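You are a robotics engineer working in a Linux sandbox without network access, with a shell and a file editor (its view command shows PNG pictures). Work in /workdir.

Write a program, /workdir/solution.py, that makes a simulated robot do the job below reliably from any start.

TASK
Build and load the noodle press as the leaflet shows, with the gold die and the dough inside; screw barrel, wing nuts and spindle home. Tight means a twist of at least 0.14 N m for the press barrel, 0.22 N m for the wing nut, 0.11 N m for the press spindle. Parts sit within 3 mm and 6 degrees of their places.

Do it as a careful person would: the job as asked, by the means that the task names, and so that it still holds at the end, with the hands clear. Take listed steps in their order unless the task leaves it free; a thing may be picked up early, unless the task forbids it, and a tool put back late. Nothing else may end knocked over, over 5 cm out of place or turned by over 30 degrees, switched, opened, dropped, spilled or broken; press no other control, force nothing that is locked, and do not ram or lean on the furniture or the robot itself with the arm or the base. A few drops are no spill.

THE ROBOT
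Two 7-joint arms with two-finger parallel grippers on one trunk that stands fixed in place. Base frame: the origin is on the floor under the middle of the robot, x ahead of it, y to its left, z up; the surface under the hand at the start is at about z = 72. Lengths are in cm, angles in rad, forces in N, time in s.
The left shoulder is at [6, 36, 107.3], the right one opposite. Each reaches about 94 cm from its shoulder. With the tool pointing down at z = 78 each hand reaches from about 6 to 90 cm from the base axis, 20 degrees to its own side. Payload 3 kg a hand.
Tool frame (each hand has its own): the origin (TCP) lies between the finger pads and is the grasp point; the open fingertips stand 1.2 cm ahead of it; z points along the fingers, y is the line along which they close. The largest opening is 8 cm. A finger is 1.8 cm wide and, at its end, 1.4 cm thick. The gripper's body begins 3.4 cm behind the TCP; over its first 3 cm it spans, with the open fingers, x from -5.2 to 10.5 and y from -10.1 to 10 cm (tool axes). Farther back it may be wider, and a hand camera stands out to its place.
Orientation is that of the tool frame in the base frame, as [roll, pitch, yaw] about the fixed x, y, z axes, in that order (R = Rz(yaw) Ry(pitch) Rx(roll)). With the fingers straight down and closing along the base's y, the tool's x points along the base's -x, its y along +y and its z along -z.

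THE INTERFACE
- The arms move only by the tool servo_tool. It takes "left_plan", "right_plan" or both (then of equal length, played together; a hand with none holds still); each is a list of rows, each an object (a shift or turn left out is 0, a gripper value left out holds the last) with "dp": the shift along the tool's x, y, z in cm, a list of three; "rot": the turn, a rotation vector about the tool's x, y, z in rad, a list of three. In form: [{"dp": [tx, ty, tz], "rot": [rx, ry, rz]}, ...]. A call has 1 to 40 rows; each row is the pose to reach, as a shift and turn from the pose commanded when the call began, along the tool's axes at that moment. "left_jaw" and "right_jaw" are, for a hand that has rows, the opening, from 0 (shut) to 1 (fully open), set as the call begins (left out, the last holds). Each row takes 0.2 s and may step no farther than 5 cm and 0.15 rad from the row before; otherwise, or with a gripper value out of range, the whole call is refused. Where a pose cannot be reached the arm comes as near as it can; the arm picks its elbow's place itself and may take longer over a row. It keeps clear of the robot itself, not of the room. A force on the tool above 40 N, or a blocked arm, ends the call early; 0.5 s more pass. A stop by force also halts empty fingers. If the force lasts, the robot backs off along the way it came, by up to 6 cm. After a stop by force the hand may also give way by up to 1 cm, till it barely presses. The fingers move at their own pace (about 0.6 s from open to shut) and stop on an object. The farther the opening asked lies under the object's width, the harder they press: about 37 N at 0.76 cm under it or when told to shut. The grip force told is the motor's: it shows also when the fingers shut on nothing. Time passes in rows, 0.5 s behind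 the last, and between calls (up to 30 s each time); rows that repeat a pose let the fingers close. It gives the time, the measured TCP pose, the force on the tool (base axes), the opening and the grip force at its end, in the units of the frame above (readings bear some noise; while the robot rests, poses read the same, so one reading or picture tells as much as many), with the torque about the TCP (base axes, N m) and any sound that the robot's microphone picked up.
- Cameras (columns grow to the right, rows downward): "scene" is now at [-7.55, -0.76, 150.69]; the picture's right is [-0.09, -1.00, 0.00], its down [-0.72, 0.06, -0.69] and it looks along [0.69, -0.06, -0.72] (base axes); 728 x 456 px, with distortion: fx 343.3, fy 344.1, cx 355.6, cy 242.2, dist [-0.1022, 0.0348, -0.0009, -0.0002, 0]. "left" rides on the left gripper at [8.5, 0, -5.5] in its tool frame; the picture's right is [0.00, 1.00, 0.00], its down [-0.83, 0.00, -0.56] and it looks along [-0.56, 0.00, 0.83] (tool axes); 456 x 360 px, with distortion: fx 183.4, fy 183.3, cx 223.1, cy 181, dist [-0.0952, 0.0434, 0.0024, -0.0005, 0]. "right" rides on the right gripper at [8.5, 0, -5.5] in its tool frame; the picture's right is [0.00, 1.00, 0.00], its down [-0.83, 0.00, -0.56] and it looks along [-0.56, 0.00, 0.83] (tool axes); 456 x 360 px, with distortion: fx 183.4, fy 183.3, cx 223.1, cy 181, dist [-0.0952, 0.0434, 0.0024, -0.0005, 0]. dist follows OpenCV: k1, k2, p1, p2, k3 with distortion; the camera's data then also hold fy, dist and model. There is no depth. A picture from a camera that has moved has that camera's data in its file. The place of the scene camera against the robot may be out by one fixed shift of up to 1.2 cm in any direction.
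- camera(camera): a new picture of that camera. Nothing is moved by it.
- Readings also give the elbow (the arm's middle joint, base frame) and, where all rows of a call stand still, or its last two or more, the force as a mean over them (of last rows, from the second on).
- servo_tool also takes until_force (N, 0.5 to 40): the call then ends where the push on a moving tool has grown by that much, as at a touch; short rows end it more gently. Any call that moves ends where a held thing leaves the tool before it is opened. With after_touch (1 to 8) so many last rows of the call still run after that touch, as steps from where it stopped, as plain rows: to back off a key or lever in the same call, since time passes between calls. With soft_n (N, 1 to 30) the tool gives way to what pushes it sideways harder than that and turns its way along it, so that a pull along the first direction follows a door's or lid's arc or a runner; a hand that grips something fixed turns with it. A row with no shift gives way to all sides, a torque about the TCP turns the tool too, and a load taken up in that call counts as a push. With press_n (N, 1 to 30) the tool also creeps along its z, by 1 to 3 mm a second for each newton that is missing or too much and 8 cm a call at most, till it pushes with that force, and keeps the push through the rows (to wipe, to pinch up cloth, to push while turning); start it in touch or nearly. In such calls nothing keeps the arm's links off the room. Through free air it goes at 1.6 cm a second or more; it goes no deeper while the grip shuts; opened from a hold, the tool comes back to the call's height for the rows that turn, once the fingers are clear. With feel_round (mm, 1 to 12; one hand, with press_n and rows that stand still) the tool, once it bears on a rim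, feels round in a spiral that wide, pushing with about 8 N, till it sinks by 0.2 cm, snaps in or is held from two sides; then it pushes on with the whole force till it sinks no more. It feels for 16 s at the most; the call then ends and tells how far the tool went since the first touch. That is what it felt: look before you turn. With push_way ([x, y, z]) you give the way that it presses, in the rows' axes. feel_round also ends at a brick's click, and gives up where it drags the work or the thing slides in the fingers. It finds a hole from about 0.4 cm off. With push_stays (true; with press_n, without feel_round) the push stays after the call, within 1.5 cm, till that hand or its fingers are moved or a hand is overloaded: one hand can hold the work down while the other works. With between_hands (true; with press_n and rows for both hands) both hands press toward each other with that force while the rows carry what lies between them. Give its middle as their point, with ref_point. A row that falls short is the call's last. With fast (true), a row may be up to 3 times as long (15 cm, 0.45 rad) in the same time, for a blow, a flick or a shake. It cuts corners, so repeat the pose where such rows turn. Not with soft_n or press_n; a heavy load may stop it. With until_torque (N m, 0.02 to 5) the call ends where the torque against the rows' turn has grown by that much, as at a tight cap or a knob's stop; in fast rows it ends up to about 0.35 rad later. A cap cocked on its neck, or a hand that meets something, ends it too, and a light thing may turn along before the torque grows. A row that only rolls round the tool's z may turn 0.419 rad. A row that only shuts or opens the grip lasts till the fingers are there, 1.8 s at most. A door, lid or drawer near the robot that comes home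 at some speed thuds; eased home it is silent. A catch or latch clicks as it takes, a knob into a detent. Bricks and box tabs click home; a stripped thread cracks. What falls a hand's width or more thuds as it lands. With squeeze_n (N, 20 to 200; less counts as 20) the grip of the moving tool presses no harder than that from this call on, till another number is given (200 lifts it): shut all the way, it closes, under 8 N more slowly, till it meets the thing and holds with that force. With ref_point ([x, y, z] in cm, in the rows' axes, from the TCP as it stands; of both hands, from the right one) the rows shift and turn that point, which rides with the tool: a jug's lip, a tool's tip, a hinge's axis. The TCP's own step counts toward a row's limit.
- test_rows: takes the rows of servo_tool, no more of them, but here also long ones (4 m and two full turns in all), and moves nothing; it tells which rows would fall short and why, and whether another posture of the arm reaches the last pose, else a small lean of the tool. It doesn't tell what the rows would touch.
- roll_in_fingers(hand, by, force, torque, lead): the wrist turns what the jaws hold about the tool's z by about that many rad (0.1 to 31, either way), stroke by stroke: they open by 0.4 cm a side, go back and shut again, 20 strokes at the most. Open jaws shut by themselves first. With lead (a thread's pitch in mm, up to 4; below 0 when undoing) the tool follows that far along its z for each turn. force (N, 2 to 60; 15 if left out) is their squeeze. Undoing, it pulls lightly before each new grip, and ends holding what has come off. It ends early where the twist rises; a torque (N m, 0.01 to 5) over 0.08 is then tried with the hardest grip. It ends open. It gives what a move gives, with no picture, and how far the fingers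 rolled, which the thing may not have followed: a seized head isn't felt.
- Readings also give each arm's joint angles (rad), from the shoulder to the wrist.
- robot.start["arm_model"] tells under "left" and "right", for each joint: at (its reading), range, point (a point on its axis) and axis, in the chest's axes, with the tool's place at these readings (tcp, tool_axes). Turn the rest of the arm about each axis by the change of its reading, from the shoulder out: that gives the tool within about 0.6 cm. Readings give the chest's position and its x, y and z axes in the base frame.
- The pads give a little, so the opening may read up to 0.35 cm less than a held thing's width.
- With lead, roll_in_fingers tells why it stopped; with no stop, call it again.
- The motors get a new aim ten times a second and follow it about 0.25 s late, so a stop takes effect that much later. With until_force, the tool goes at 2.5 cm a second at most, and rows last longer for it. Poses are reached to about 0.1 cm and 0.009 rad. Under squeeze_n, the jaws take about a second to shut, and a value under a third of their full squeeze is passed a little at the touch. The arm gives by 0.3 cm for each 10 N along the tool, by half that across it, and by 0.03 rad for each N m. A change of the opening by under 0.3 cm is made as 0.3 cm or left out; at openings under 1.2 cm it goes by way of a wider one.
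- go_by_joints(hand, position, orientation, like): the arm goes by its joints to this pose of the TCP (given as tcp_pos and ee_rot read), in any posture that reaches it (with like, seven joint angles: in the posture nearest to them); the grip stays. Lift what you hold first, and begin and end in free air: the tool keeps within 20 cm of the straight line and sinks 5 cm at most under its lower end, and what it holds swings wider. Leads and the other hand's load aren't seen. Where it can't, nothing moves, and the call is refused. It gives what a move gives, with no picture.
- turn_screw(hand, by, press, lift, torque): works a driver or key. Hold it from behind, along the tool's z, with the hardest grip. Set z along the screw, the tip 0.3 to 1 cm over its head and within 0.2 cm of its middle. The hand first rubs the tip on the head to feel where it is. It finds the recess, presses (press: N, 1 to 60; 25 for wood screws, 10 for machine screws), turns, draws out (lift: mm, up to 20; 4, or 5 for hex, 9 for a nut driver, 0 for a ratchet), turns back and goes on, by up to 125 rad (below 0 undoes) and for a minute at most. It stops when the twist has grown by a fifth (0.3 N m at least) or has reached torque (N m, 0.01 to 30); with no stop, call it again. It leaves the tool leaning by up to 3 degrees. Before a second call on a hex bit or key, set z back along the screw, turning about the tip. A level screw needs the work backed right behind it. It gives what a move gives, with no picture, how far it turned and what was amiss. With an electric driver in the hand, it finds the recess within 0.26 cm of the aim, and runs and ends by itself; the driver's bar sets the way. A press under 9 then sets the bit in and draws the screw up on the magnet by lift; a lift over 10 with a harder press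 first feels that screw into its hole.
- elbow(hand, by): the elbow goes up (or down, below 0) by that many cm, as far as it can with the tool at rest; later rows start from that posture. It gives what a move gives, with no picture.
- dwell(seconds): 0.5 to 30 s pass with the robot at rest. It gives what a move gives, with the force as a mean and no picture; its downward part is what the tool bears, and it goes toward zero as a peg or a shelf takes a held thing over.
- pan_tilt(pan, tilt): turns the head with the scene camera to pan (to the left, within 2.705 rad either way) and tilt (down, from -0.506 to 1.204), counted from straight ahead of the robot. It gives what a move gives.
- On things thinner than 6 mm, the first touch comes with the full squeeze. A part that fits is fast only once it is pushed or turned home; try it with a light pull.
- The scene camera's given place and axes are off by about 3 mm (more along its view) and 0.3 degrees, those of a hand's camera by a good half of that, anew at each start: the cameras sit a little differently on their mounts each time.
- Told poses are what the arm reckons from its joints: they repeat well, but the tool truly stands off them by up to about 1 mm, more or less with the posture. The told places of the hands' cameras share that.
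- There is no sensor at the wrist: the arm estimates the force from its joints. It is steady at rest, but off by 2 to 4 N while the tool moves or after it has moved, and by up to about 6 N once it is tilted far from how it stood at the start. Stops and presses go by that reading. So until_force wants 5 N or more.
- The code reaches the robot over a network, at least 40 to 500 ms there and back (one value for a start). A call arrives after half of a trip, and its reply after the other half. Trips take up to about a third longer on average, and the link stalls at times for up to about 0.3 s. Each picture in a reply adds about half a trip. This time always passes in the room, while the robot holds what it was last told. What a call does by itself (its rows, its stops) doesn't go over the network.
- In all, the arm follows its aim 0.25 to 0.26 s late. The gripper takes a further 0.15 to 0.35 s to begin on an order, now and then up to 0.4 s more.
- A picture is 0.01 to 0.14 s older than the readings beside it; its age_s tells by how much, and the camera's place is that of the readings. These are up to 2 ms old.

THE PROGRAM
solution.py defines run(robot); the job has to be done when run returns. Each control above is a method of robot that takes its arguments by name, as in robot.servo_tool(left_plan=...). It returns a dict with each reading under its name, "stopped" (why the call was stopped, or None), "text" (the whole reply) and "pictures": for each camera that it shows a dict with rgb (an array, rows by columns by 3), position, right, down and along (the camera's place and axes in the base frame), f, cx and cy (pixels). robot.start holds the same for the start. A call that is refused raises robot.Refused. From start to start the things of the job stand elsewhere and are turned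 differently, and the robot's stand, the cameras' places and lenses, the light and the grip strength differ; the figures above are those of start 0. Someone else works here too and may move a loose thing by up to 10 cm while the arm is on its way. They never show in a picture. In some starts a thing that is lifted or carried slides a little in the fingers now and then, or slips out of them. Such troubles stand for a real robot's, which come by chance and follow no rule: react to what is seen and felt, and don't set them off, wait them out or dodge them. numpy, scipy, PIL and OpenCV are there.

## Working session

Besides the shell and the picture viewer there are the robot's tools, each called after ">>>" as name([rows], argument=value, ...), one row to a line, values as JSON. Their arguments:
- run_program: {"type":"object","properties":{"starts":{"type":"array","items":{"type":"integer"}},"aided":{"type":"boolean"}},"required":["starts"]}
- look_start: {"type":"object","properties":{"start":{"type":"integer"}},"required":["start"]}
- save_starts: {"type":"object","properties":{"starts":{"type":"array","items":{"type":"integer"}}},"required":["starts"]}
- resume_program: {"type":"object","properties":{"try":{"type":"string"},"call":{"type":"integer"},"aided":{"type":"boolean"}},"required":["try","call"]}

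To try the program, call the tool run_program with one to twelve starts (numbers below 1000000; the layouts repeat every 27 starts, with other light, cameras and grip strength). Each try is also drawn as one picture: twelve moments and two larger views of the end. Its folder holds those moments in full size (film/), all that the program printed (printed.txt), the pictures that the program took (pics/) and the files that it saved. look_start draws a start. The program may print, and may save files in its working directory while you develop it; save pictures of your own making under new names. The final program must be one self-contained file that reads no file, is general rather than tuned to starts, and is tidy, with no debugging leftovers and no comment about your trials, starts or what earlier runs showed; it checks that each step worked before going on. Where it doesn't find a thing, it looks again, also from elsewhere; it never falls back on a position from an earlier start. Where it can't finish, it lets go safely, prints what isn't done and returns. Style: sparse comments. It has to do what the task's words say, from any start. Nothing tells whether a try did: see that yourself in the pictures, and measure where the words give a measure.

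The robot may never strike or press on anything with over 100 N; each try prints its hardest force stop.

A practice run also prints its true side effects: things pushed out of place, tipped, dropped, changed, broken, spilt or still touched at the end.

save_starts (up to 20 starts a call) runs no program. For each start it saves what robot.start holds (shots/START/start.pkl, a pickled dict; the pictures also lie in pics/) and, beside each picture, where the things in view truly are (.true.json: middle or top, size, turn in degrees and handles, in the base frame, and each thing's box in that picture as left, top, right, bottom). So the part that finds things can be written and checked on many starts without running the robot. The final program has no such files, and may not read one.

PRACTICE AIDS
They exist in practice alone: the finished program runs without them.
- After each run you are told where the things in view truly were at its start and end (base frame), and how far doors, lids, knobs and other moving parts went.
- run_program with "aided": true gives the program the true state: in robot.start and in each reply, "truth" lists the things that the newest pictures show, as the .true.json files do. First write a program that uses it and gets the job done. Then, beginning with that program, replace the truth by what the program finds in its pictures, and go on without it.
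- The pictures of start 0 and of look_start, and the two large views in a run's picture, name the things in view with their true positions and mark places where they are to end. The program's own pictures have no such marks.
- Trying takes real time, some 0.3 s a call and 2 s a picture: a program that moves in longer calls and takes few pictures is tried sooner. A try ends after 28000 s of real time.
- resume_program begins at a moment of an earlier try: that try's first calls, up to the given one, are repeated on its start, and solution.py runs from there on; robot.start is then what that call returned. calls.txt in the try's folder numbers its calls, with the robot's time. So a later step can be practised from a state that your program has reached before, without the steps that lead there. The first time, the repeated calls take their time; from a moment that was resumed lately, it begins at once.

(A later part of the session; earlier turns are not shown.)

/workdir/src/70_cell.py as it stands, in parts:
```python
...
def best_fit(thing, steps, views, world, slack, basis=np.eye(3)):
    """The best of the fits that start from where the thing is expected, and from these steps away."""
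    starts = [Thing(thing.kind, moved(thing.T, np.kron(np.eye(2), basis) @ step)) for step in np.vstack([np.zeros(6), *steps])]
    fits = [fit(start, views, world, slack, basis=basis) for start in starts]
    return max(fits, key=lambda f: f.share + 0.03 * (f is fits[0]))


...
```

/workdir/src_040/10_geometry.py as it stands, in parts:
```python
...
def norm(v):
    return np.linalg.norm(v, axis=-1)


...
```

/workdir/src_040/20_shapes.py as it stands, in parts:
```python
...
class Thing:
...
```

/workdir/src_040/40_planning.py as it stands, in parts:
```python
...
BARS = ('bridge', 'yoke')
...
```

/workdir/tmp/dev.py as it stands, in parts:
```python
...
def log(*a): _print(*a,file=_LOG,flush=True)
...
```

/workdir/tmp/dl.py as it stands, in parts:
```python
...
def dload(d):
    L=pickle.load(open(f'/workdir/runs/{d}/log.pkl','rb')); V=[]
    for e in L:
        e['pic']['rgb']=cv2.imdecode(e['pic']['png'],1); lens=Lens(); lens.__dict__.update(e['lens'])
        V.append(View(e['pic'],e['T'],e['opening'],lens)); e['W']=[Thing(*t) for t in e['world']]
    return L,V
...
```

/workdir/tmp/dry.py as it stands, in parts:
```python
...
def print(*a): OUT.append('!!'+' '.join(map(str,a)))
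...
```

```bash
cd /workdir; cat src/55_find.py src/60_hand.py
```

```text
# ---------------------------------------------------------------- finding things

GRID = np.stack(np.meshgrid(np.arange(55, 110, 0.5), np.arange(-64, 38, 0.5), [0], indexing='ij'), -1)[:, :, 0]
# the ways a thing can rest: the vertical in its own axes, the height of its middle and the odds against that way
RESTS = {
    'board': [(Z, 0.6, 0)], 'stand': [(Z, 0, 0)], 'ribbon die': [(Z, 0.5, 0)], 'die': [(Z, 0.5, 0)],
    'bridge': [(Z, 0.8, 0), (-Z, 0.8, 0.2)], 'yoke': [(Z, 0.6, 0), (Y, 1.5, 0.2)],
    'cup': [(Z, 1.8, 0), (-Z, 1.8, 0.15), ((0, 1, 0.07), 2.65, 0.15)],
    'barrel': [(Z, 2.9, 0), (-Z, 2.9, 0.15), ((0, 1, -0.13), 2.4, 0.15)],
    'dough': [(Z, 1.6, 0), (Y, 1.43, 0.15)],
    'piston': [(Z, 1.5, 0), (-Z, 1.5, 0.15), ((0, 1, -0.35), 1.35, 0.15)],
    'nut': [((0.34, 0.94, 0), 0.82, 0), ((-0.34, 0.94, 0), 0.82, 0), ((0, 0.84, -0.545), 0.7, 0.03),
            (Z, 1.05, 0.03), (-Z, 1.05, 0.15)],
    'spindle': [(Y, 1.93, 0), ((0, 0.957, 0.29), 1.4, 0.08), (-Z, 3.15, 0.12)],
}


def calibrate(views):
    """Sets a camera's colour gains by the green board, and its place by the finger pads."""
    lens = views[0].lens
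    r, g, b = pixels = np.vstack([v.picture['rgb'].reshape(-1, 3)[::5] for v in views]).T.astype(float)
    green = (g > r) & (g < 1.3 * r) & (g > 1.4 * b)
    if green.sum() < 500:
        raise Trouble('the green board is not in sight')
    lens.gain = BOARD_RGB / np.median(pixels[:, green], 1)
    pads = [fit(Thing('pads', v.tool), [v], [], [0.3] * 3 + [0] * 3, bare=True).thing for v in views]
    lens.offset = lens.offset - np.median([(inv(v.tool) @ p.T)[:3, 3] for v, p in zip(views, pads)], 0)
    lens.calibrated = True


def clue_maps(kind, views, known):
    """For each view: the edges, the kind's colour and what is in sight. The floor beyond the table has no colour."""
    maps = []
    for view in views:
        colour, mask = view.likeness(kind), view.uncovered(known)
        if kind == 'nut':
            colour = (colour + view.clutter(mask)) / 2
        for thing in known:
            if thing.kind == 'board':
                table = view.project(carry(thing.T, TABLE_TOP)).astype(np.int32)
                colour *= cv2.fillPoly(np.zeros_like(mask), [table], 1)
                cv2.polylines(mask, [table], True, 0, 6)
            if thing.kind == 'stand' and {'pale', 'yellow'} & set(LOOKS[kind]):  # on the pale plate only edges tell
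                plate = view.paint(np.zeros_like(mask), thing, thing.shape.solids[0], 1)
                colour += plate * (view.clutter(mask) - colour)
        maps.append(np.dstack([view.grain, colour - 0.35, np.ones_like(colour)]) * mask[..., None])
    return maps


def match(thing, shifts, views, maps):
    """For each shift of the thing, how well its edges and colour agree with the pictures."""
    shape, score, sight = thing.shape, np.zeros(len(shifts)), np.zeros(len(shifts))
    core = carry(thing.T, shape.core)
    for view, clues in zip(views, maps):
        if view.sees(core, []).any():
            index = view.outline(thing)
            index = index[::1 + len(index) // (50 if len(shifts) > 1 else 500)]
            points, _, normals, weights = view.edges(thing, index)
            nx, ny = normals.T
            seen = lookup(clues, view.project(np.vstack([points, core]) + shifts[:, None]))
            rim, inside = seen[:, :len(points)], seen[:, len(points):]
            weights = weights / weights.sum()
            score += dot(rim[..., :2], np.c_[nx * nx - ny * ny, 2 * nx * ny]) @ weights
            score += 0.6 * inside[..., 2].mean(1)
            sight += rim[..., 3] @ weights
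    return score / (sight.clip(0.6) + min(0.7, 0.2 * len(views)))


def top_view(views, maps, height):
    """How much each place of the grid looks like the kind, seen on a plane at this height above the table."""
    seen = sum(lookup(clues, v.project(GRID + (TABLE + height) * Z)) for v, clues in zip(views, maps))
    return (seen[..., 2] + 0.35 * seen[..., 3]) / (seen[..., 3] + 0.2 * min(len(views), 5))


def find_leaflet(views, known):
    """Finds the leaflet by the line along which its foot stands on the table."""
    heat, best, best_score = top_view(views, clue_maps('leaflet', views, known), 0), [], 120
    around = np.moveaxis(np.mgrid[-46:47, -46:47, :1], 0, -1)[:, :, 0] / 2
    for yaw in np.radians(np.arange(-130, -49, 2)):
        along, back, _ = np.moveaxis(around @ turn(yaw * Z), -1, 0)
        scores = cv2.filter2D(heat, -1, (abs(along) < 21) * np.sign(back) * (abs(back) < 2.5), borderType=cv2.BORDER_CONSTANT)
        if scores.max() > best_score:
            foot = GRID[np.unravel_index(scores.argmax(), scores.shape)] + TABLE * Z
            best, best_score = [Thing('leaflet', pose(foot, turn(yaw * Z)))], scores.max()
    return best


def spots(kind, views, maps, near, within):
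    """Places on the table where the pictures suggest this kind of thing."""
    heat = top_view(views, maps, 0.8 + RESTS[kind][0][1]) ** 2 * (GRID[..., 0] < 97)
    heat = cv2.GaussianBlur(heat, (0, 0), 0.6 * SHAPES[kind].radius, borderType=cv2.BORDER_CONSTANT)
    if near is not None:
        heat *= norm((GRID - near)[..., :2]) < within
    found, peak = [], heat.max()
    while len(found) < (6 if LOOKS[kind] is METAL else 3) and heat.max() > max(0.2 * peak, 0.003):
        found.append(GRID[np.unravel_index(heat.argmax(), heat.shape)])
        heat[norm(GRID - found[-1]) < max(3, 0.4 * SHAPES[kind].radius)] = 0
    return found


def nearest_rest(thing):
    rests = [(unit(np.array(up, float)), height, against) for up, height, against in RESTS[thing.kind]]
    if thing.kind in ROUND:
        rests = [(np.r_[norm(up[:2]) * unit(thing.up[:2]), up[2]], height, against) for up, height, against in rests]
    return max(rests, key=lambda rest: rest[0] @ thing.up)


def footing(thing, world):
    """How far the thing floats above the floor."""
    points = carry(thing.T, thing.shape.points)
    return (points[:, 2] - floor_height(points, world)).min()


def lean_axis(point, radius, world):
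    """The axis about which a thing at this point could lean on an edge or a rail; zero on even ground."""
    around = np.vstack([ring(share * radius, 16) for share in (0.3, 0.6, 0.9)])
    height = sum(clearance(np.c_[point[:2] + around, np.tile([TABLE + z, 0.1], (48, 1))][:, None], world) < 0 for z in (0.3, 1.2))
    return np.cross(unit(np.r_[(height - height.mean()) @ around, 0]), Z)


def laid_flat(thing, world):
    up, height, _ = nearest_rest(thing)
    z = thing.p[2] if thing.kind in BARS else floor_height(thing.p[None], world)[0] + height
    return Thing(thing.kind, pose([*thing.p[:2], z], turn(swing(thing.T[:3, :3] @ up, Z)) @ thing.T[:3, :3]))


def polish(starts, views, known, maps):
    """The best fit of a loose thing from these starts, lying flat or leaning, and its score."""
    kind, radius, tried = starts[0].kind, starts[0].shape.radius, []
    tilt = min(0.15, 0.7 / radius)

    def attempt(start, flat):
        slack = [0.4, 0.4, 0.4 * (kind in BARS), 0, 0, 0.15] if flat else [0.4, 0.4, 0.2, 0.1, 0.1, 0.15]
        thing = fit(laid_flat(start, known) if flat else start, views, known, slack).thing
        gap, against = footing(thing, known), nearest_rest(thing)[2]
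        if not flat:
            uneven = kind in BARS or lean_axis(thing.p, radius, known).any()
            against = 0.02 + 0.6 * against if uneven else against + (0.15 if kind == 'spindle' else 0.08)
        against += 0.25 * max(-0.15 - gap, (gap - 0.2) * (kind not in BARS), 0)
        tried.append((match(thing, np.zeros((1, 3)), views, maps)[0] - against, thing))

    def best():
        return max(tried, key=lambda t: t[0])[::-1]

    for start in starts:
        attempt(start, nearest_rest(start)[0] @ start.up > 0.99)
    for start in {id(t): t for t in (best()[0], *starts[:3])}.values() if kind not in FIXED else ():
        attempt(start, False)
        axis = lean_axis(start.p, radius, known)
        for angle in (0.15, 0.3, 0.5) if axis.any() and kind not in BARS else ():
            leaning = Thing(kind, moved(laid_flat(start, known).T, np.r_[0, 0, 0, axis * angle]))
            attempt(Thing(kind, shifted(leaning.T, -footing(leaning, known) * Z)), False)
    for i, step in enumerate(np.random.default_rng(0).normal(size=(8 * (kind not in FIXED), 6))):
        attempt(Thing(kind, moved(best()[0].T, step * [0.3, 0.3, 0.1, tilt, tilt, tilt])), i % 2 == 0)
    return best()


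def softened(views, maps, step):
    """The maps blurred for a search in steps of this length."""
    blurs = [0.35 * step * v.picture['f'] / (v.eye[2] - TABLE) for v in views]
    return [cv2.GaussianBlur(m, (0, 0), b) * np.float32([np.hypot(1, b / 2)] * 2 + [1, 1]) for m, b in zip(maps, blurs)]


def attitudes(kind, up):
    """A thing of this kind with this axis of its own upward, turned every way that looks different."""
    on_end = abs(up[2]) == 1
    count = 2 if on_end and kind in (*ROUND, 'ribbon die') else 48 if SHAPES[kind].radius > 6 else 20
    return spin(-np.arange(count // (1 + on_end)) * 2 * np.pi / count) @ pose(R=turn(swing(unit(np.array(up, float)), Z)))


def find(kind, views, known, near=None, within=3.0):
    """The likeliest thing of this kind that the known things do not account for, and its score."""
    maps, radius, trials = clue_maps(kind, views, known), SHAPES[kind].radius, []
    steps = np.linspace(-1, 1, 9) * (0.9 + 0.25 * radius)
    around = np.array(list(itertools.product(steps, steps, (0, 0.7, 1.3) if kind in BARS else (0,))))
    soft = softened(views, maps, steps[1] - steps[0])
    for place, spot in enumerate(spots(kind, views, maps, near, within)):
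        floor = floor_height(spot + around, known if radius < 6 else [t for t in known if t.kind == 'board'])
        shifts, axis = around + np.outer(floor - floor.min(), Z), lean_axis(spot, radius, known) * (radius < 6)
        for (up, height, against), lean in itertools.product(RESTS[kind], (0, 0.45) if axis.any() else (0,)):
            for T in attitudes(kind, up):
                thing = Thing(kind, pose(spot + (floor.min() + height) * Z, turn(axis * lean)) @ T)
                scores = match(thing, shifts, views, soft) - against / (1 + lean)
                trials.append((-scores.max(), (place, up[2], lean), Thing(kind, shifted(thing.T, shifts[scores.argmax()]))))
    trials.sort(key=lambda t: t[0])
    best_of_its_sort = {sort: thing for _, sort, thing in trials[::-1]}
    starts = [thing for _, _, thing in trials[:5]]
    starts += [thing for _, sort, thing in trials[5:] if best_of_its_sort[sort] is thing][:6]
    if radius > 6:
        starts = [fit(t, views, known, [2, 2, 0.3, 0.03, 0.03, 0.2], (0.08 * radius, 0.04 * radius)).thing for t in starts[:3]]
    return polish(starts, views, known, maps) if starts else (None, 0)


def find_on_press(kind, views, known, press):
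    """The likeliest thing of this kind that lies on the press or leans against it, and its score."""
    maps = clue_maps(kind, views, [t for t in known if t.kind == 'board' or set(LOOKS.get(t.kind, ())) & set(LOOKS[kind])])
    is_bar, trials, tried = kind in BARS, [], []
    step, middle = 0.9 if is_bar else 0.55, press[0].p + 12 * Z
    grid = carry(press[0].T, np.mgrid[-11:11:step, -7:7:step, 3:22:step].reshape(3, -1).T)
    gaps = clearance(np.c_[grid, np.full(len(grid), 3.0)][:, None], press) + 3
    grid, soft = grid[(gaps > -1.8) & (gaps < (5.9 if is_bar else 3.2))], softened(views, maps, 1.5 * step)
    grid = grid[np.argsort(-sum(lookup(m, v.project(grid)[:, None])[:, 0, 2] for v, m in zip(views, soft)))[:1200]]
    for (up, _, against), slope in itertools.product(RESTS[kind], (0, -0.3, 0.3, -0.65, 0.65) if is_bar else (0,)):
        for T in attitudes(kind, up):
            R = turn(slope * unit(np.cross(Z, T[:3, 0]))) @ T[:3, :3]
            scores = match(Thing(kind, pose(middle, R)), grid - middle, views, soft) - against / 2
            trials.append((scores.max(), pose(grid[scores.argmax()], R)))

    def attempt(T):
        thing = fit(Thing(kind, T), views, known, [0.6, 0.6, 0.6, 0.2, 0.2, 0.2], (0.6, 0.3, 0.15, 0.06, 0.0)).thing
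        gap = clearance(np.c_[carry(thing.T, thing.shape.hull), np.zeros(len(thing.shape.hull))][None], press)[0]
        tried.append((thing, match(thing, np.zeros((1, 3)), views, maps)[0] - nearest_rest(thing)[2] / 2 - 0.2 * max(0, gap - 0.8)))

    for _, T in sorted(trials, key=lambda t: -t[0])[:8]:
        attempt(T)
    for step in np.random.default_rng(0).normal(size=(12, 6)):
        attempt(moved(max(tried, key=lambda t: t[1])[0].T, step * np.repeat([0.3, min(0.25, 1 / SHAPES[kind].radius)], 3)))
    return max(tried, key=lambda t: t[1])


def furnishings(board):
    """The board with what is fixed on it."""
    if board.T[1, 0] > 0:
        board = Thing('board', board.T @ spin(np.pi))
    return [board, Thing('rails', board.T @ pose([-21.5, 5, 0])), Thing('block', board.T @ pose([26, 9.5, 0]))]


# ---------------------------------------------------------------- moving one hand

def bearing(hand, T, roll):
    """A tool pose as place, lean and yaw, with the yaw counted so that the last joint stays in its range."""
    lean = swing(-Z, T[:3, 2])
    expected = np.arctan2(T[1, 3] + 36 * SIDES[hand], T[0, 3] - 6) - SIDES[hand] * roll
    yaw = expected + wrap(heading(turn(-lean) @ T[:3, :3] @ DOWN) - expected)
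    return np.r_[T[:3, 3], lean, yaw]


def row_count(a, b, step, angle=0.135):
    d = b - a
    turning = (norm(d[3:]) + 0.15 * min(norm(d[3:6]), abs(d[6]))) / (2.9 if norm(d[:6]) < 1e-9 else 1)
    return int(np.ceil(max(norm(d[:3]) / step, turning / angle) - 1e-9))


def leg(a, b, step, angle=0.135):
    rows = np.linspace(a, b, row_count(a, b, step, angle) + 1)[1:]
    return tool(rows[:, :3], rows[:, 6], rows[:, 3:6]) if len(rows) else np.zeros((0, 4, 4))


def routes(a, b, loaded):
    """Ways from a to b: up, across and down, the lowest first. A load may go round by the front or the side."""
    far = norm((a - b)[:2]) > 6
    low = max(min(a[2], b[2]), 0 if loaded else 82) if far else max(a[2], b[2])
    tops = [(np.r_[a[:2], max(a[2], h), a[3:]], np.r_[b[:2], max(b[2], h), b[3:]], h)
            for h in [low] + [h for h in (78, 80, 84, 88, 92, 95, 98, 101, 105) if h > low + 1]]
    lanes = [[(x, y) for y in ys] for x in (67, 62) for ys in ([a[1]], [b[1]], [a[1], b[1]])]
    lanes += [[(x, a[1] + dy) for x in xs] for dy in (-14, -7, 7, 14) for xs in ([a[0]], [a[0], 64]) if a[0] > 70 and b[2] < 85]
    for lane, (start, end, height) in itertools.product([[]] + lanes * (loaded and bool(far)), tops):
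        lengths = np.cumsum(norm(np.diff([a[:2], *lane, b[:2]], axis=0)))
        in_passing = np.hypot(lengths[-1], end[2] - start[2]) / 4.6 * 0.11 + 0.15
        extra = np.eye(7)[6] * (b - a - np.clip(b - a, -in_passing, in_passing))
        for first, last in [(start + extra, end), (start, end - extra)] * int(abs(extra[6]) > 0.3) + [(start, end)]:
            corners = [np.r_[xy, height, (first + (last - first) * s / lengths[-1])[3:]] for xy, s in zip(lane, lengths)]
            yield [a, start, first, *corners, last, end, b]
    for start, end, _ in tops:
        yield [a, start, np.r_[min(60, a[0], b[0]), (start + end)[1:3] / 2, 0, 0, 0, (a[6] + b[6]) / 2], end, b]


def hazard(way, world):
    """How bad it would be if the load fell on this way: from high up, among things or near the edge of the reach."""
    p = np.vstack([np.linspace(a[:3], b[:3], row_count(a, b, 4.6) + 1) for a, b in zip(way, way[1:]) if norm(b - a) > 0.01] + [way[0][:3]])
    below = np.c_[p[:, :2], np.tile([TABLE + 1, 3.5], (len(p), 1))]
    awkward = (clearance(below[:, None], [t for t in world if t.kind != 'board']) < 0) | (abs(p[:, 0] - 72) > 13)
    return (p[:, 2] - TABLE + 3) @ (1 + 2 * awkward)


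class Hand:
    def __init__(self, cell, name):
        self.cell, self.name, self.lens = cell, name, Lens()
        self.load = self.grasp = None
        self.parked = False

    def reading(self, key):
        return self.cell.reply[f'{self.name}_{key}']

    @property
    def T(self):
        return pose(self.reading('tcp_pos'), Rotation.from_euler('xyz', self.reading('ee_rot')).as_matrix())

    @property
    def p(self):
        return self.T[:3, 3]

    @property
    def opening(self):
        return self.reading('opening')

    @property
    def roll(self):
        return self.reading('joint angles')[6]

    @property
    def yaw(self):
        return bearing(self.name, self.T, self.roll)[6]

    @property
    def twist(self):
        """The torque against a clockwise turn."""
        return self.reading('ft_torque')[2]

    @property
    def held(self):
        return Thing(self.load.kind, self.T @ self.load.T)

    def look(self):
        picture = self.cell.robot.camera(camera=self.name)['pictures'][self.name]
        return View(picture, self.T, self.opening, self.lens)

    def feels_load(self):
        return self.opening > self.grasp.hold.width - 0.75 and (self.load.kind == 'dough' or self.reading('grasp_force') > 1)

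    def check_hold(self):
        if self.load and not self.feels_load():
            raise Trouble(f'the {self.load.kind} slipped in the fingers')

    def send(self, shifts, turns, jaw=None, **options):
        """Plays rows given in the tool's axes. Returns why the call stopped, if it did."""
        options[f'{self.name}_plan'] = [{'dp': list(map(float, d)), 'rot': list(map(float, w))} for d, w in zip(shifts, turns)]
        if jaw is not None:
            options[f'{self.name}_jaw'] = float(np.clip(jaw / 8, 0, 1))
        self.parked = False
        self.cell.reply = self.cell.robot.servo_tool(**options)
        return self.cell.reply['stopped']

    def play(self, poses, jaw=None, **options):
        """Goes through poses of the base frame."""
        while len(poses):
            rows = inv(self.T) @ poses[:40]
            turns = rotvec(rows)
            count = next((i for i in range(1, len(rows)) if norm(turns[i]) > 2.95), len(rows))
            stopped = self.send(rows[:count, :3, 3], turns[:count], jaw, **options)
            if stopped:
                return stopped
            poses, jaw = poses[count:], None
            if len(poses):
                poses = np.concatenate([self.between(poses[0], 4.6)[:-1], poses])
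        return None

    def between(self, goal, step, angle=0.135):
        start = self.T
        d, w = goal[:3, 3] - start[:3, 3], rotvec(goal @ inv(start))
        rolls_only = norm(d) < 0.3 and norm(across(w, start[:3, 2])) < 0.02 and norm(w) > 0.3
        count = int(np.ceil(max(norm(d) / step, norm(w) / (0.145 if rolls_only else angle), 1)))
        share = np.arange(1, count + 1)[:, None] / count
        return pose(start[:3, 3] + share * d, turn(share * w) @ start[:3, :3])

    def line(self, goal, step=3.0, jaw=None, **options):
        return self.play(self.between(goal, step), jaw, **options)

    def settle(self, goal, within=0.06):
        """Goes to a near pose and takes out what the joints' friction leaves."""
        for _ in range(3):
            if norm((self.p - goal[:3, 3])[:2]) < within and abs(self.p[2] - goal[2, 3]) < 0.15 \
                    and norm(rotvec(goal @ inv(self.T))) < within / 10:
                break
            self.line(goal, 1.5)

    def touch_down(self, goal, force=6.0, step=0.3):
        """Sinks toward the pose, slowly at the end; true if something was met on the way."""
        drag = np.clip(-self.reading('contact_force')[2], 0, 6)
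        poses = self.between(goal, step)
        if self.p[2] > goal[2, 3] + 1:
            poses = np.concatenate([self.between(shifted(goal, 0.6 * Z), step), shifted(goal, np.outer([0.4, 0.25, 0.12, 0], Z))])
        stopped = self.play(poses, until_force=float(force + drag)) or ''
        if 'blocked' in stopped:
            raise Trouble('the arm was blocked')
        return 'force' in stopped

    def feel_round(self, width):
        """Feels for a hole under the load; true if the load sank or is held from two sides."""
        still = np.zeros((3, 3))
        return 'sank' in (self.send(still, still, press_n=6, feel_round=width, push_way=list(map(float, -self.T[2, :3]))) or '')

    def rise(self, height, jaw=None):
        self.line(shifted(self.T, height * Z), 2.5, jaw)

    def set_jaw(self, opening, **options):
        self.send(np.zeros((2, 3)), np.zeros((2, 3)), opening, **options)

    def wait(self):
        self.cell.reply = self.cell.robot.dwell(seconds=0.5)

    def gaps(self, poses, world, jaw):
        spare, balls = bulk(self.name, poses)
        extra = np.vstack([paired(FINGER, opening) for opening in (self.opening, jaw) if opening is not None])
        if self.load:
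            hull = carry(self.load.T, self.load.shape.hull)
            extra = np.vstack([extra, np.c_[hull, np.full(len(hull), 0.3)]])
        gap = room(balls, world)
        return spare, gap, np.minimum(gap, room(placed(poses, extra), world))

    def route(self, goal, world, jaw=None):
        a, b = bearing(self.name, self.T, self.roll), bearing(self.name, goal, posture(self.name, goal)[1])
        ends = self.gaps(np.array([self.T, goal]), world, jaw)
        best, best_margin = None, -np.inf
        ways = routes(a, b, self.load is not None)
        for way in sorted(ways, key=lambda w: hazard(w, world)) if self.load else ways:
            parts = [leg(p, q, 1.4, 0.09) for p, q in zip(way, way[1:])]
            poses = np.concatenate([goal[None], *parts])
            spare, bulk_gap, gap = self.gaps(poses, world, jaw)
            crossing = slice(1 + len(parts[0]), len(poses) - len(parts[-1]))
            short_hop = norm(a[:3] - b[:3]) < 8 and norm((a - b)[:2]) < 2 and norm((a - b)[3:]) < 0.2
            wanted = min(1.3, ends[2].min() - 0.3) if short_hop else 1.3
            margin = min(gap[crossing].min(initial=9) - wanted, bulk_gap.min() - min(0.5, ends[1].min() - 0.3),
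                         (spare.min() - min(0, ends[0].min())) / 2 + 0.5)
            if margin > best_margin:
                best, best_margin = way, margin
            if margin >= 0:
                break
        if best_margin < -1.0:
            raise Trouble('no free way for the hand')
        steps = [2.5] + [4.0 if self.load else 4.6] * (len(best) - 3) + [3.0]
        legs = [rows for rows in map(leg, best, best[1:], steps) if len(rows)] or [goal[None]]
        if self.load:  # a repeated row keeps the arm from cutting the corner
            legs = [np.concatenate([rows, rows[-1:]]) for rows in legs[:-1]] + legs[-1:]
        return np.concatenate(legs)

    def go(self, goal, jaw=None):
        """Travels to the pose around everything that is known."""
        self.cell.make_way(self)
        for attempt in range(3):
            if attempt == 2 or self.is_wound_up():
                self.unwind()
            stopped = self.play(self.route(goal, self.cell.obstacles(), jaw), jaw)
            self.check_hold()
            if stopped and 'left the tool' not in stopped:
                raise Trouble(f'the arm was stopped: {stopped}')
            if norm(self.p - goal[:3, 3]) < 1 and norm(rotvec(goal @ inv(self.T))) < 0.06 and not self.is_wound_up():
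                return self.lift_elbow()
        raise Trouble('the arm did not get there')

    def lift_elbow(self):
        """Keeps the elbow at the top, where the model of the arm has it."""
        joints = self.reading('joint angles')
        if abs(np.sin(joints[1]) * np.sin(joints[2])) > 0.24:
            self.cell.reply = self.cell.robot.elbow(hand=self.name, by=30)
            note('elbow', self.name, joints[2], None, self.reading('joint angles')[2])

    def is_wound_up(self):
        joints = self.reading('joint angles')
        return abs(joints[2]) > 1.5 or abs(joints[4]) > 2.5

    def unwind(self):
        """Takes up the arm's usual posture, well away from the work."""
        note('unwind', self.name, 0, None, self.reading('joint angles'))
        self.draw_back(52, 36, 104)
        self.cell.reply = self.cell.robot.go_by_joints(
            hand=self.name, position=list(self.reading('tcp_pos')), orientation=list(self.reading('ee_rot')),
            like=[0, -0.2, 0, 2.4, 0, 1, float(posture(self.name, self.T)[1])])

    def draw_back(self, x, outward, z):
        side = SIDES[self.name]
        yaw = np.clip(side * self.yaw, -1.7, 2.9) * side
        self.play(self.route(tool([x, -outward * side, z], yaw), self.cell.obstacles()))

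    def park(self):
        self.draw_back(38, 47, 101)
        self.parked = True
```

```bash
cd /workdir; cat src/50_view.py; cat tmp/dev.py; cat tmp/mkdev.sh; cat tmp/dl.py; cat tmp/sub.py
```

```text
# ---------------------------------------------------------------- pictures

# log(R/G), log(G/B) and log brightness, and their spreads, once the board has been scaled to BOARD_RGB
BOARD_RGB = np.array([140, 160, 80])
TINTS = {
    'green': (-0.13, 0.62, 4.8, 0.03, 0.05, 0.35), 'wood': (0.21, 0.67, 4.85, 0.035, 0.055, 0.35),
    'pale': (0.08, 0.43, 5.15, 0.04, 0.06, 0.22), 'steel': (0.04, 0.47, 4.7, 0.09, 0.15, 0.5),
    'black': (0.05, 0.3, 3.5, 0.1, 0.18, 0.35), 'red': (1.0, 0.45, 4.4, 0.33, 0.13, 0.4),
    'gold': (0.3, 1.2, 4.5, 0.11, 0.27, 0.45), 'blue': (-0.32, -0.06, 4.05, 0.17, 0.13, 0.35),
    'yellow': (0.16, 0.79, 5.0, 0.04, 0.06, 0.22), 'orange': (0.6, 1.25, 4.3, 0.09, 0.3, 0.3),
    'teal': (-0.58, 0.42, 4.6, 0.16, 0.06, 0.25)}
METAL = ('steel', 'pale', 'black')
LOOKS = {'board': ('green',), 'stand': ('pale',), 'bridge': ('red',), 'yoke': ('teal',), 'cup': ('blue',),
         'piston': ('orange',), 'die': ('gold',), 'spindle': ('black',), 'ribbon die': ('pale',), 'barrel': METAL,
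         'dough': ('yellow',), 'nut': METAL, 'leaflet': METAL}
TONES = np.array([[0.33, 1, 0], [0.33, -1, 0.8], [0.33, 0, -0.8]], np.float32)
FAINT_EDGE = 3.5
PALM_SLOPE = 0.68
TABLE_TOP = np.clip(130 * level(np.arange(0, 2 * np.pi, 0.01)), [-90, -18.9, -0.6], [90, 80, -0.6])
# share: the part of the outline that the pictures bear out; sight: how much outline they show
Fit = namedtuple('Fit', 'thing share sight')


def lookup(image, uv):
    flat = uv.astype(np.float32).reshape(len(uv), -1, 2)
    return cv2.remap(image, flat, None, cv2.INTER_LINEAR).reshape(*uv.shape[:-1], -1)


class Lens:
    """What has been learnt about a hand's camera: how it sits off its told place, and its colour gains."""

    def __init__(self):
        self.offset, self.gain, self.calibrated = np.zeros(3), np.ones(3), False


class View:
    def __init__(self, picture, tool_pose, opening, lens):
        self.picture, self.tool, self.lens = picture, tool_pose, lens
        self.axes = np.array([picture['right'], picture['down'], picture['along']], float)
        self.size = np.array([picture['rgb'].shape[1], int(picture['cy'] + PALM_SLOPE * picture['fy'])])
        self.fingers = [Thing('finger', tool_pose @ spin(a) @ pose([0, opening / 2, 0])) for a in (0, np.pi)]

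    @property
    def eye(self):
        return self.picture['position'] + self.tool[:3, :3] @ self.lens.offset

    def smoothed(self, sigma):
        return cv2.GaussianBlur((self.picture['rgb'] * self.lens.gain).astype(np.float32), (0, 0), sigma)

    @cached_property
    def slopes(self):
        tones = self.smoothed(0.7) @ TONES
        return [cv2.Sobel(tones, cv2.CV_32F, dx, 1 - dx, scale=1 / 8) for dx in (1, 0)]

    @cached_property
    def grain(self):
        """The edges' direction as a doubled angle, weighted by how plain they are."""
        gx, gy = self.slopes
        xx, yy, xy = dot(gx, gx), dot(gy, gy), dot(gx, gy)
        return cv2.GaussianBlur(np.dstack([xx - yy, 2 * xy]) / (xx + yy + FAINT_EDGE ** 2)[..., None], (0, 0), 0.8)

    def clutter(self, mask):
        """How much fine detail there is around each pixel; soft shadows have none."""
        fine, coarse = (np.log(self.smoothed(sigma).sum(-1) + 36) for sigma in (0.8, 1.8))
        detail = np.abs(fine - coarse) * cv2.erode(mask, np.ones((5, 5), np.uint8))
        return np.clip(50 * cv2.GaussianBlur(detail, (0, 0), 3) - 0.3, 0, 1)

    @cached_property
    def tints(self):
        r, g, b = np.moveaxis(np.log(self.smoothed(0.7) + 12), -1, 0)
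        features = np.dstack([r - g, g - b, (r + g + b) / 3])
        odds = {name: (1 + dot(*[(features - np.float32(t[:3])) / np.float32(t[3:])] * 2) / 8) ** -5.5 / np.float32(np.prod(t[3:]))
                for name, t in TINTS.items()}
        total = sum(odds.values()) + 1e-3
        return {name: (odd / total).astype(np.float16) for name, odd in odds.items()}

    def likeness(self, kind):
        return sum(self.tints[name].astype(np.float32) for name in LOOKS[kind])

    def project(self, points):
        local = (points - self.eye) @ self.axes.T
        depth = np.maximum(local[..., 2], 0.5)
        x, y = np.clip(local[..., 0] / depth, -3, 3), np.clip(local[..., 1] / depth, -3, 3)
        r2 = np.minimum(x * x + y * y, 4)
        k1, k2, p1, p2, k3 = self.picture['dist']
        radial = 1 + r2 * (k1 + r2 * (k2 + r2 * k3))
        u = (x * radial + 2 * p1 * x * y + p2 * (r2 + 2 * x * x)) * self.picture['f'] + self.picture['cx']
        v = (y * radial + 2 * p2 * x * y + p1 * (r2 + 2 * y * y)) * self.picture['fy'] + self.picture['cy']
        return np.stack([u, v], -1)

    def sees(self, points, things):
        uv = self.project(points)
        seen = ((uv > 4) & (uv < self.size - 5)).all(1) & ((points - self.eye) @ self.axes[2] > 2)
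        rays = unit(points - self.eye)
        for thing in things:
            near = np.flatnonzero(seen & (norm(across(thing.p - self.eye, rays)) < thing.shape.radius + 0.2))
            if len(near) and thing.kind != 'board':
                local = carry(inv(thing.T), np.vstack([self.eye, points[near]]))
                for solid in thing.shape.solids:
                    seen[near] &= ~solid.hides(local[1:], local[0], 0.1)
        return seen

    def outline(self, thing):
        """Indexes of the thing's edge points that would show as edges."""
        shape, eye = thing.shape, carry(inv(thing.T), self.eye[None])[0]
        rays = eye - shape.points
        front1, front2 = dot(shape.faces1, rays) > 0, dot(shape.faces2, rays) > 0
        index = np.flatnonzero((front1 != front2) | shape.sharp & front1)
        for solid in shape.solids:
            index = index[~solid.hides(shape.points[index], eye, -0.03)]
        return index

    def edges(self, thing, index):
        """The pixels of edge points, the edges' normals there and how much each counts."""
        shape, R = thing.shape, thing.T[:3, :3]
        points = carry(thing.T, shape.points[index])
        uv = self.project(points)
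        along = (self.project(points + 0.02 * shape.tangents[index] @ R.T) - uv) / 0.02
        weights = np.minimum(norm(along) * shape.lengths[index] / 4, 1.5)
        if thing.kind == 'nut':  # its steep faces mirror the floor and hardly stand out from it
            faces = np.array([shape.faces1[index], shape.faces2[index]]) @ R.T
            weights *= 0.5 + np.max(faces[..., 2] * (dot(faces, self.eye - points) > 0), 0).clip(0, 0.5)
        return points, uv, unit(along[:, ::-1] * [-1, 1]), weights

    def crossings(self, uv, normals, reach):
        """Offsets and strengths of the picture's edges along each normal."""
        steps = np.arange(-reach, reach + 1.0)
        gx, gy = (lookup(slope, uv[:, None] + steps[:, None] * normals[:, None]) for slope in self.slopes)
        nx, ny = normals.T[..., None, None]
        rise, skew = norm(gx * nx + gy * ny), norm(gy * nx - gx * ny)
        before, here, after = rise[:, :-2], rise[:, 1:-1], rise[:, 2:]
        peak = (here > before) & (here >= after)
        offsets = steps[1:-1] + 0.5 * (before - after) / np.minimum(before - 2 * here + after, -1e-6) * peak
        return offsets, peak * here ** 2 / (here ** 2 + 4 * skew[:, 1:-1] ** 2 + FAINT_EDGE ** 2)

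    def paint(self, image, thing, solid, value):
        corners = carry(thing.T, solid.corners)
        corners = np.vstack([corners, (corners + np.roll(corners, 1, 0)) / 2])
        corners = corners[(corners - self.eye) @ self.axes[2] > 1]
        if len(corners) > 2:
            cv2.fillConvexPoly(image, cv2.convexHull(self.project(corners).round().astype(np.int32)), value)
        return image

    def uncovered(self, things):
        """A mask of the pixels that the known things and the gripper leave unexplained. Floors explain only their edges."""
        mask = np.ones(self.picture['rgb'].shape[:2], np.uint8)
        mask[self.size[1]:] = 0
        for thing in [*things, *self.fingers]:
            shape = thing.shape
            for solid in shape.solids[thing.kind in FLOORS:]:
                self.paint(mask, thing, solid, 0)
            if thing.kind in FLOORS:
                ends = shape.points + np.multiply.outer([-0.5, 0.5], shape.tangents * shape.lengths[:, None])
                lines = self.project(carry(thing.T, ends[:, self.outline(thing)].swapaxes(0, 1)))
                cv2.polylines(mask, list(lines.round().astype(np.int32)), False, 0, 2)
        return cv2.erode(mask, np.ones((3, 3), np.uint8)).astype(np.float32)


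def moved(T, step):
    return pose(T[:3, 3] + step[..., :3], turn(step[..., 3:]) @ T[:3, :3])


def fit(thing, views, world, slack, spreads=(0.3, 0.15, 0.06, 0.0), basis=np.eye(3), bare=False):
    """Draws the thing's edges onto those of the pictures. slack: how far it may be off, along and about the basis."""
    frame = np.kron(np.eye(2), basis) * slack
    start, total, share, sight = thing.T, np.zeros(6), 0.0, 0.0
    for spread in spreads:
        thing = Thing(thing.kind, moved(start, frame @ total))
        nudged = moved(start, (total + 1e-3 * np.eye(6)) @ frame.T)
        sets = []
        for view in views:
            index = view.outline(thing)
            index = index[view.sees(carry(thing.T, thing.shape.points[index]), [] if bare else [*world, *view.fingers])]
            if len(index) > 3:
                points, uv, normals, weights = view.edges(thing, index)
                rates = dot(view.project(carry(nudged, thing.shape.points[index])) - uv, normals).T / 1e-3
                sigma = 0.8 + spread * view.picture['f'] / norm(points - view.eye).mean()
                sets.append((rates, weights, sigma, *view.crossings(uv, normals, int(2.5 * sigma) + 2)))
        step = np.zeros(6)
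        for _ in range(5):
            normal, pull, borne, sight = np.eye(6), -total, 0.0, 0.0
            for rates, weights, sigma, offsets, strengths in sets:
                odds = strengths * np.exp(-0.5 * ((offsets - (rates @ step)[:, None]) / sigma) ** 2)
                trust = weights / (odds.sum(1) + 0.25) / (2 * sigma ** 2)
                normal += rates.T @ (rates * (trust * odds.sum(1))[:, None])
                pull = pull + rates.T @ (trust * dot(odds, offsets))
                borne, sight = borne + weights @ odds.max(1), sight + weights.sum()
            step, share = np.linalg.solve(normal, pull), borne / max(sight, 1e-6)
        total = total + step
    return Fit(Thing(thing.kind, moved(start, frame @ total)), share, sight)




# ---- development only
import pickle, time, traceback
NAMES={'press bridge':'bridge','round-hole die':'die','ribbon die':'ribbon die','noodle cup':'cup','noodle dough roll':'dough','piston':'piston','press yoke':'yoke','press barrel':'barrel','wing nut':'nut','press spindle':'spindle','press stand':'stand','noodle press kit board':'board'}
_print=print
_LOG=open('log.txt','w')
def log(*a): _print(*a,file=_LOG,flush=True)
def print(*a): log('!!',*a); _print(*a)
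DEV=dict(log=[],truth=[],cell=None,calls=0)
np.set_printoptions(precision=2,suppress=True,linewidth=200)
def tl(r):
    T=r.get('truth') or []
    return T['things'] if isinstance(T,dict) else T
class Spy:
    def __init__(s,robot): s._r=robot; s.start=robot.start; s.Refused=robot.Refused
    def __getattr__(s,n):
        f=getattr(s._r,n)
        def g(**k):
            DEV['calls']+=1
            r=f(**k)
            if n!='camera':
                hs=[h for h in SIDES if h+'_plan' in k or k.get('hand')==h]
                DEV.setdefault('readings',[]).append(dict(call=DEV['calls'],name=n,time=r['time'],stopped=r.get('stopped'),opts={a:(len(b) if a.endswith('_plan') else b) for a,b in k.items()},hand=hs[0] if hs else None,
                    **({a:r[hs[0]+'_'+a] for a in ('tcp_pos','ee_rot','joint angles','elbow','contact_force','ft_torque','opening','grasp_force')} if hs else {})))
            if n=='camera': DEV['last']=r
            elif r.get('stopped') and 'as much as was asked' not in r['stopped']: log('   > stop:',r['stopped'][:200])
            elif 'out of reach' in r.get('text',''): log('   >',[x[:200] for x in r['text'].split('\n') if 'out of reach' in x])
            if 'heard' in r.get('text',''): log('   >',[x[:100] for x in r['text'].split('\n') if 'heard' in x])
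            return r
        return g
_look=Hand.look
def look(s):
    v=_look(s); L=tl(DEV['last']); p=dict(v.picture); p['png']=cv2.imencode('.png',p.pop('rgb'))[1]
    for t in L:
        DEV['truth']=[o for o in DEV['truth'] if o['name']!=t['name'] or (t['name']=='wing nut' and any(o is q for q in L))]+[t]
    DEV['log'].append(dict(hand=s.name,pic=p,truth=L,T=s.T,opening=s.opening,call=DEV['calls'],notes=[],lens=s.lens.__dict__,
        world=[(t.kind,t.T.copy()) for t in s.cell.obstacles()],load=s.load and (s.load.kind,s.load.T.copy())))
    return v
Hand.look=look
def note(tag,kind,value,thing=None,*more):
    out='%4d #%d v%d %s %s %.2f'%(DEV['cell'].reply['time'],DEV['calls'],len(DEV['log'])-1,tag,kind,value)
    if thing is not None:
        out+=' %s t%.0f'%(thing.p,np.degrees(np.arccos(np.clip(thing.T[2,2],-1,1))))
        if kind in BARS+('stand',): out+=' y%.1f'%np.degrees(heading(thing.T))
        T=[t for t in DEV['truth'] if NAMES.get(t['name'])==kind]
        if T and tag not in('lower','felt','move'):
            t=min(T,key=lambda t:norm(thing.p-t['centre'])); e=thing.p-t['centre']
            out+=' ERR %s t%d'%(e[:2] if kind=='stand' else e,t.get('tilt',-1))+(' y%d'%t.get('yaw',0) if kind in BARS+('stand','nut','spindle') else '')
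        if DEV['log']: DEV['log'][-1]['notes'].append((tag,kind,thing.T.copy()))
    log(out,*[('%.2f'%m if isinstance(m,float) else 'hold%s'%((m.anchor,m.width,m.use),) if isinstance(m,Hold) else m) for m in more])
_init=Cell.__init__
def init(s,robot): _init(s,robot); DEV['cell']=s
Cell.__init__=init
_run=run
def run(robot):
    try: _run(Spy(robot))
    except Exception: print(traceback.format_exc()[-1500:])
    pickle.dump(DEV['log'],open('log.pkl','wb')); pickle.dump(DEV.get('readings'),open('readings.pkl','wb'))
    _print('end at %d s'%DEV['cell'].reply['time'])
_install=install
def install(cell,kind,stud):
    pack=lambda L:[(t.kind,t.T.copy()) for t in L]
    DEV.setdefault('states',{})[DEV['calls']]=dict(step=(kind,stud),fixed=pack(cell.fixed),built=pack(cell.built),loose=pack(cell.loose),stand=cell.stand.T.copy(),home=cell.home,
        hands={n:(h.parked,dict(h.lens.__dict__)) for n,h in cell.hands.items()})
    pickle.dump(DEV['states'],open('states.pkl','wb'))
    log('== %s at call %d'%(kind,DEV['calls']))
    return _install(cell,kind,stud)
cd /workdir; cat src/[0-8]*.py tmp/dev.py $1 > solution.py; python3 -m pyflakes solution.py 2>/dev/null; python3 -c "import ast;ast.parse(open('solution.py').read())"
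exec(open('/workdir/tmp/data.py').read())
np.set_printoptions(precision=2,suppress=True,linewidth=200)
def dload(d):
    L=pickle.load(open(f'/workdir/runs/{d}/log.pkl','rb')); V=[]
    for e in L:
        e['pic']['rgb']=cv2.imdecode(e['pic']['png'],1); lens=Lens(); lens.__dict__.update(e['lens'])
        V.append(View(e['pic'],e['T'],e['opening'],lens)); e['W']=[Thing(*t) for t in e['world']]
    return L,V
def show(d,idx,cols=3,scale=1.0):
    L,V=dload(d); sheet([cv2.resize(V[i].picture['rgb'][::-1,::-1],None,fx=scale,fy=scale,interpolation=cv2.INTER_CUBIC) for i in idx],cols)
def sub(f,a,b,n=1):
    f='/workdir/'+f if f.startswith(('tmp','src')) else f
    s=open(f).read(); assert s.count(a)>=1,(f,a)
    if n==1: assert s.count(a)==1,(f,a,s.count(a))
    open(f,'w').write(s.replace(a,b))
G0,SH,B,P,V,F,H,C,G,S=['src/'+x for x in '10_geometry.py 20_shapes.py 30_body.py 40_planning.py 50_view.py 55_find.py 60_hand.py 70_cell.py 75_handling.py 80_steps.py'.split()]
```

```bash
cd /workdir; cat tmp/data.py | head -40; ls runs | tail -60 | tr '\n' ' '; cat > tmp/t30.py <<'E'
exec(open('/workdir/tmp/dl.py').read())
import glob,sys
NAMES={'press bridge':'bridge','round-hole die':'die','noodle cup':'cup','noodle dough roll':'dough','piston':'piston','press yoke':'yoke','press barrel':'barrel','wing nut':'nut','press spindle':'spindle'}
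for d in sorted(glob.glob('runs/040_*')+glob.glob('runs/039_*')):
    if not os.path.exists(d+'/log.pkl'): continue
    L,V=dload(d[5:])
    for i,(e,v) in enumerate(zip(L,V)):
        if not any(n[0]=='held' for n in e['notes']) or not e['load']: continue
        kind=e['load'][0]
        if kind in BARS: continue
        th=Thing(kind,e['T']@e['load'][1])
        T=[t for t in e['truth'] if NAMES.get(t['name'])==kind]
        if not T: continue
        t=min(T,key=lambda t:norm(th.p-t['centre']))
        B=e['T'][:3,:3]; out=[]
        for steps,sl in (([0,2],0.004),([0,2],0.03),([4],0.03)):
            slides=[sign*step for sign in(-1,1) for step in np.diag([0.6,0,0.6,0,0.15,0])[steps]]
            r=best_fit(th,slides,[v],[],[0.25,0.04,0.1,0.005,sl,0.05],B)
            out.append('%.2f t%2.0f e%.2f'%(r.share,np.degrees(np.arccos(r.thing.T[2,2])),norm(r.thing.p-t['centre'])))
        print(d[5:],i,kind,'true t%d'%t['tilt'],'prior t%.0f'%np.degrees(np.arccos(np.clip(th.T[2,2],-1,1))),*out,sep=' | ')
E
python3 tmp/t30.py > tmp/t30.txt 2>&1; sort -t'|' -k3,3 -s tmp/t30.txt | cut -c1-140
```

```text
exec(open('/workdir/tmp/lib.py').read())
def load(start,run='032'):
    L=pickle.load(open(f'/workdir/runs/{run}_start{start}/log.pkl','rb'))
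    for e in L: e['pic']['rgb']=cv2.imdecode(e['pic']['png'],1)
    return L
def all_truth(L):
    seen=[]
    for e in L:
        for t in e['truth']:
            if (t['name'] in NAMES or 'leaflet' in t['name']) and not any(o['name']==t['name'] and (t['name']!='wing nut' or np.allclose(o['centre'],t['centre'],atol=1)) for o in seen): seen.append(t)
    return seen
def sheet(ims,cols,path='/workdir/tmp/v.png'):
    h=max(i.shape[0] for i in ims); w=max(i.shape[1] for i in ims)
    rows=-(-len(ims)//cols); S=np.zeros((rows*h,cols*w,3),np.uint8)
    for k,i in enumerate(ims): S[k//cols*h:k//cols*h+i.shape[0],k%cols*w:k%cols*w+i.shape[1]]=i
    cv2.imwrite(path,S[...,::-1])

def views_of(L):
    lens={h:Lens() for h in SIDES}
    V=[View(e['pic'],e['T'],e['opening'],lens[e['hand']]) for e in L]
    for h in SIDES: calibrate([v for v in V[:8] if v.lens is lens[h]])
    return V,lens
def crop(v,things,centre=None,half=None,size=300,draw=True,col=(255,0,255),world=None):
    t=things[0]
    c=v.project((t.p if centre is None else centre)[None])[0]
    if half is None: half=np.abs(v.project(carry(t.T,t.shape.corners))-c).max()*1.25+3
    k=size/2/half
    M=np.array([[-k,0,size/2+k*c[0]],[0,-k,size/2+k*c[1]]])
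    im=cv2.warpAffine(v.picture['rgb'],M,(size,size),flags=cv2.INTER_CUBIC)
    if draw:
      for t in things:
        i=v.outline(t); P=carry(t.T,t.shape.points[i])
        if world is not None: P=P[v.sees(P,[w for w in world if w is not t]+v.fingers)]
        uv=v.project(P)@M[:,:2].T+M[:,2]
        for q in uv: cv2.circle(im,(int(q[0]*16),int(q[1]*16)),14,col,-1,cv2.LINE_AA,4)
    return im
037_start10 037_start12 037_start14 037_start15 037_start16 037_start18 037_start4 037_start8 038_start10 038_start14 038_start15 038_start16 038_start18 038_start20 038_start4 038_start8 039_start1 039_start10 039_start11 039_start16 039_start17 039_start19 039_start2 039_start21 039_start25 039_start33 039_start4 039_start8 040_start13 040_start16 040_start19 040_start22 040_start23 040_start24 040_start25 040_start26 040_start3 040_start5 040_start7 040_start8 041_start25 042_start25 043_start25 044_start14 045_start11 046_start1 046_start13 046_start33 046_start4 047_start13 047_start33 047_start4 048_start13 048_start16 048_start25 048_start26 048_start3 048_start5 049_start7 050_start7 Traceback (most recent call last):
  File "/workdir/tmp/t30.py", line 5, in <module>
    if not os.path.exists(d+'/log.pkl'): continue
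           ^^
NameError: name 'os' is not defined. Did you forget to import 'os'?
```

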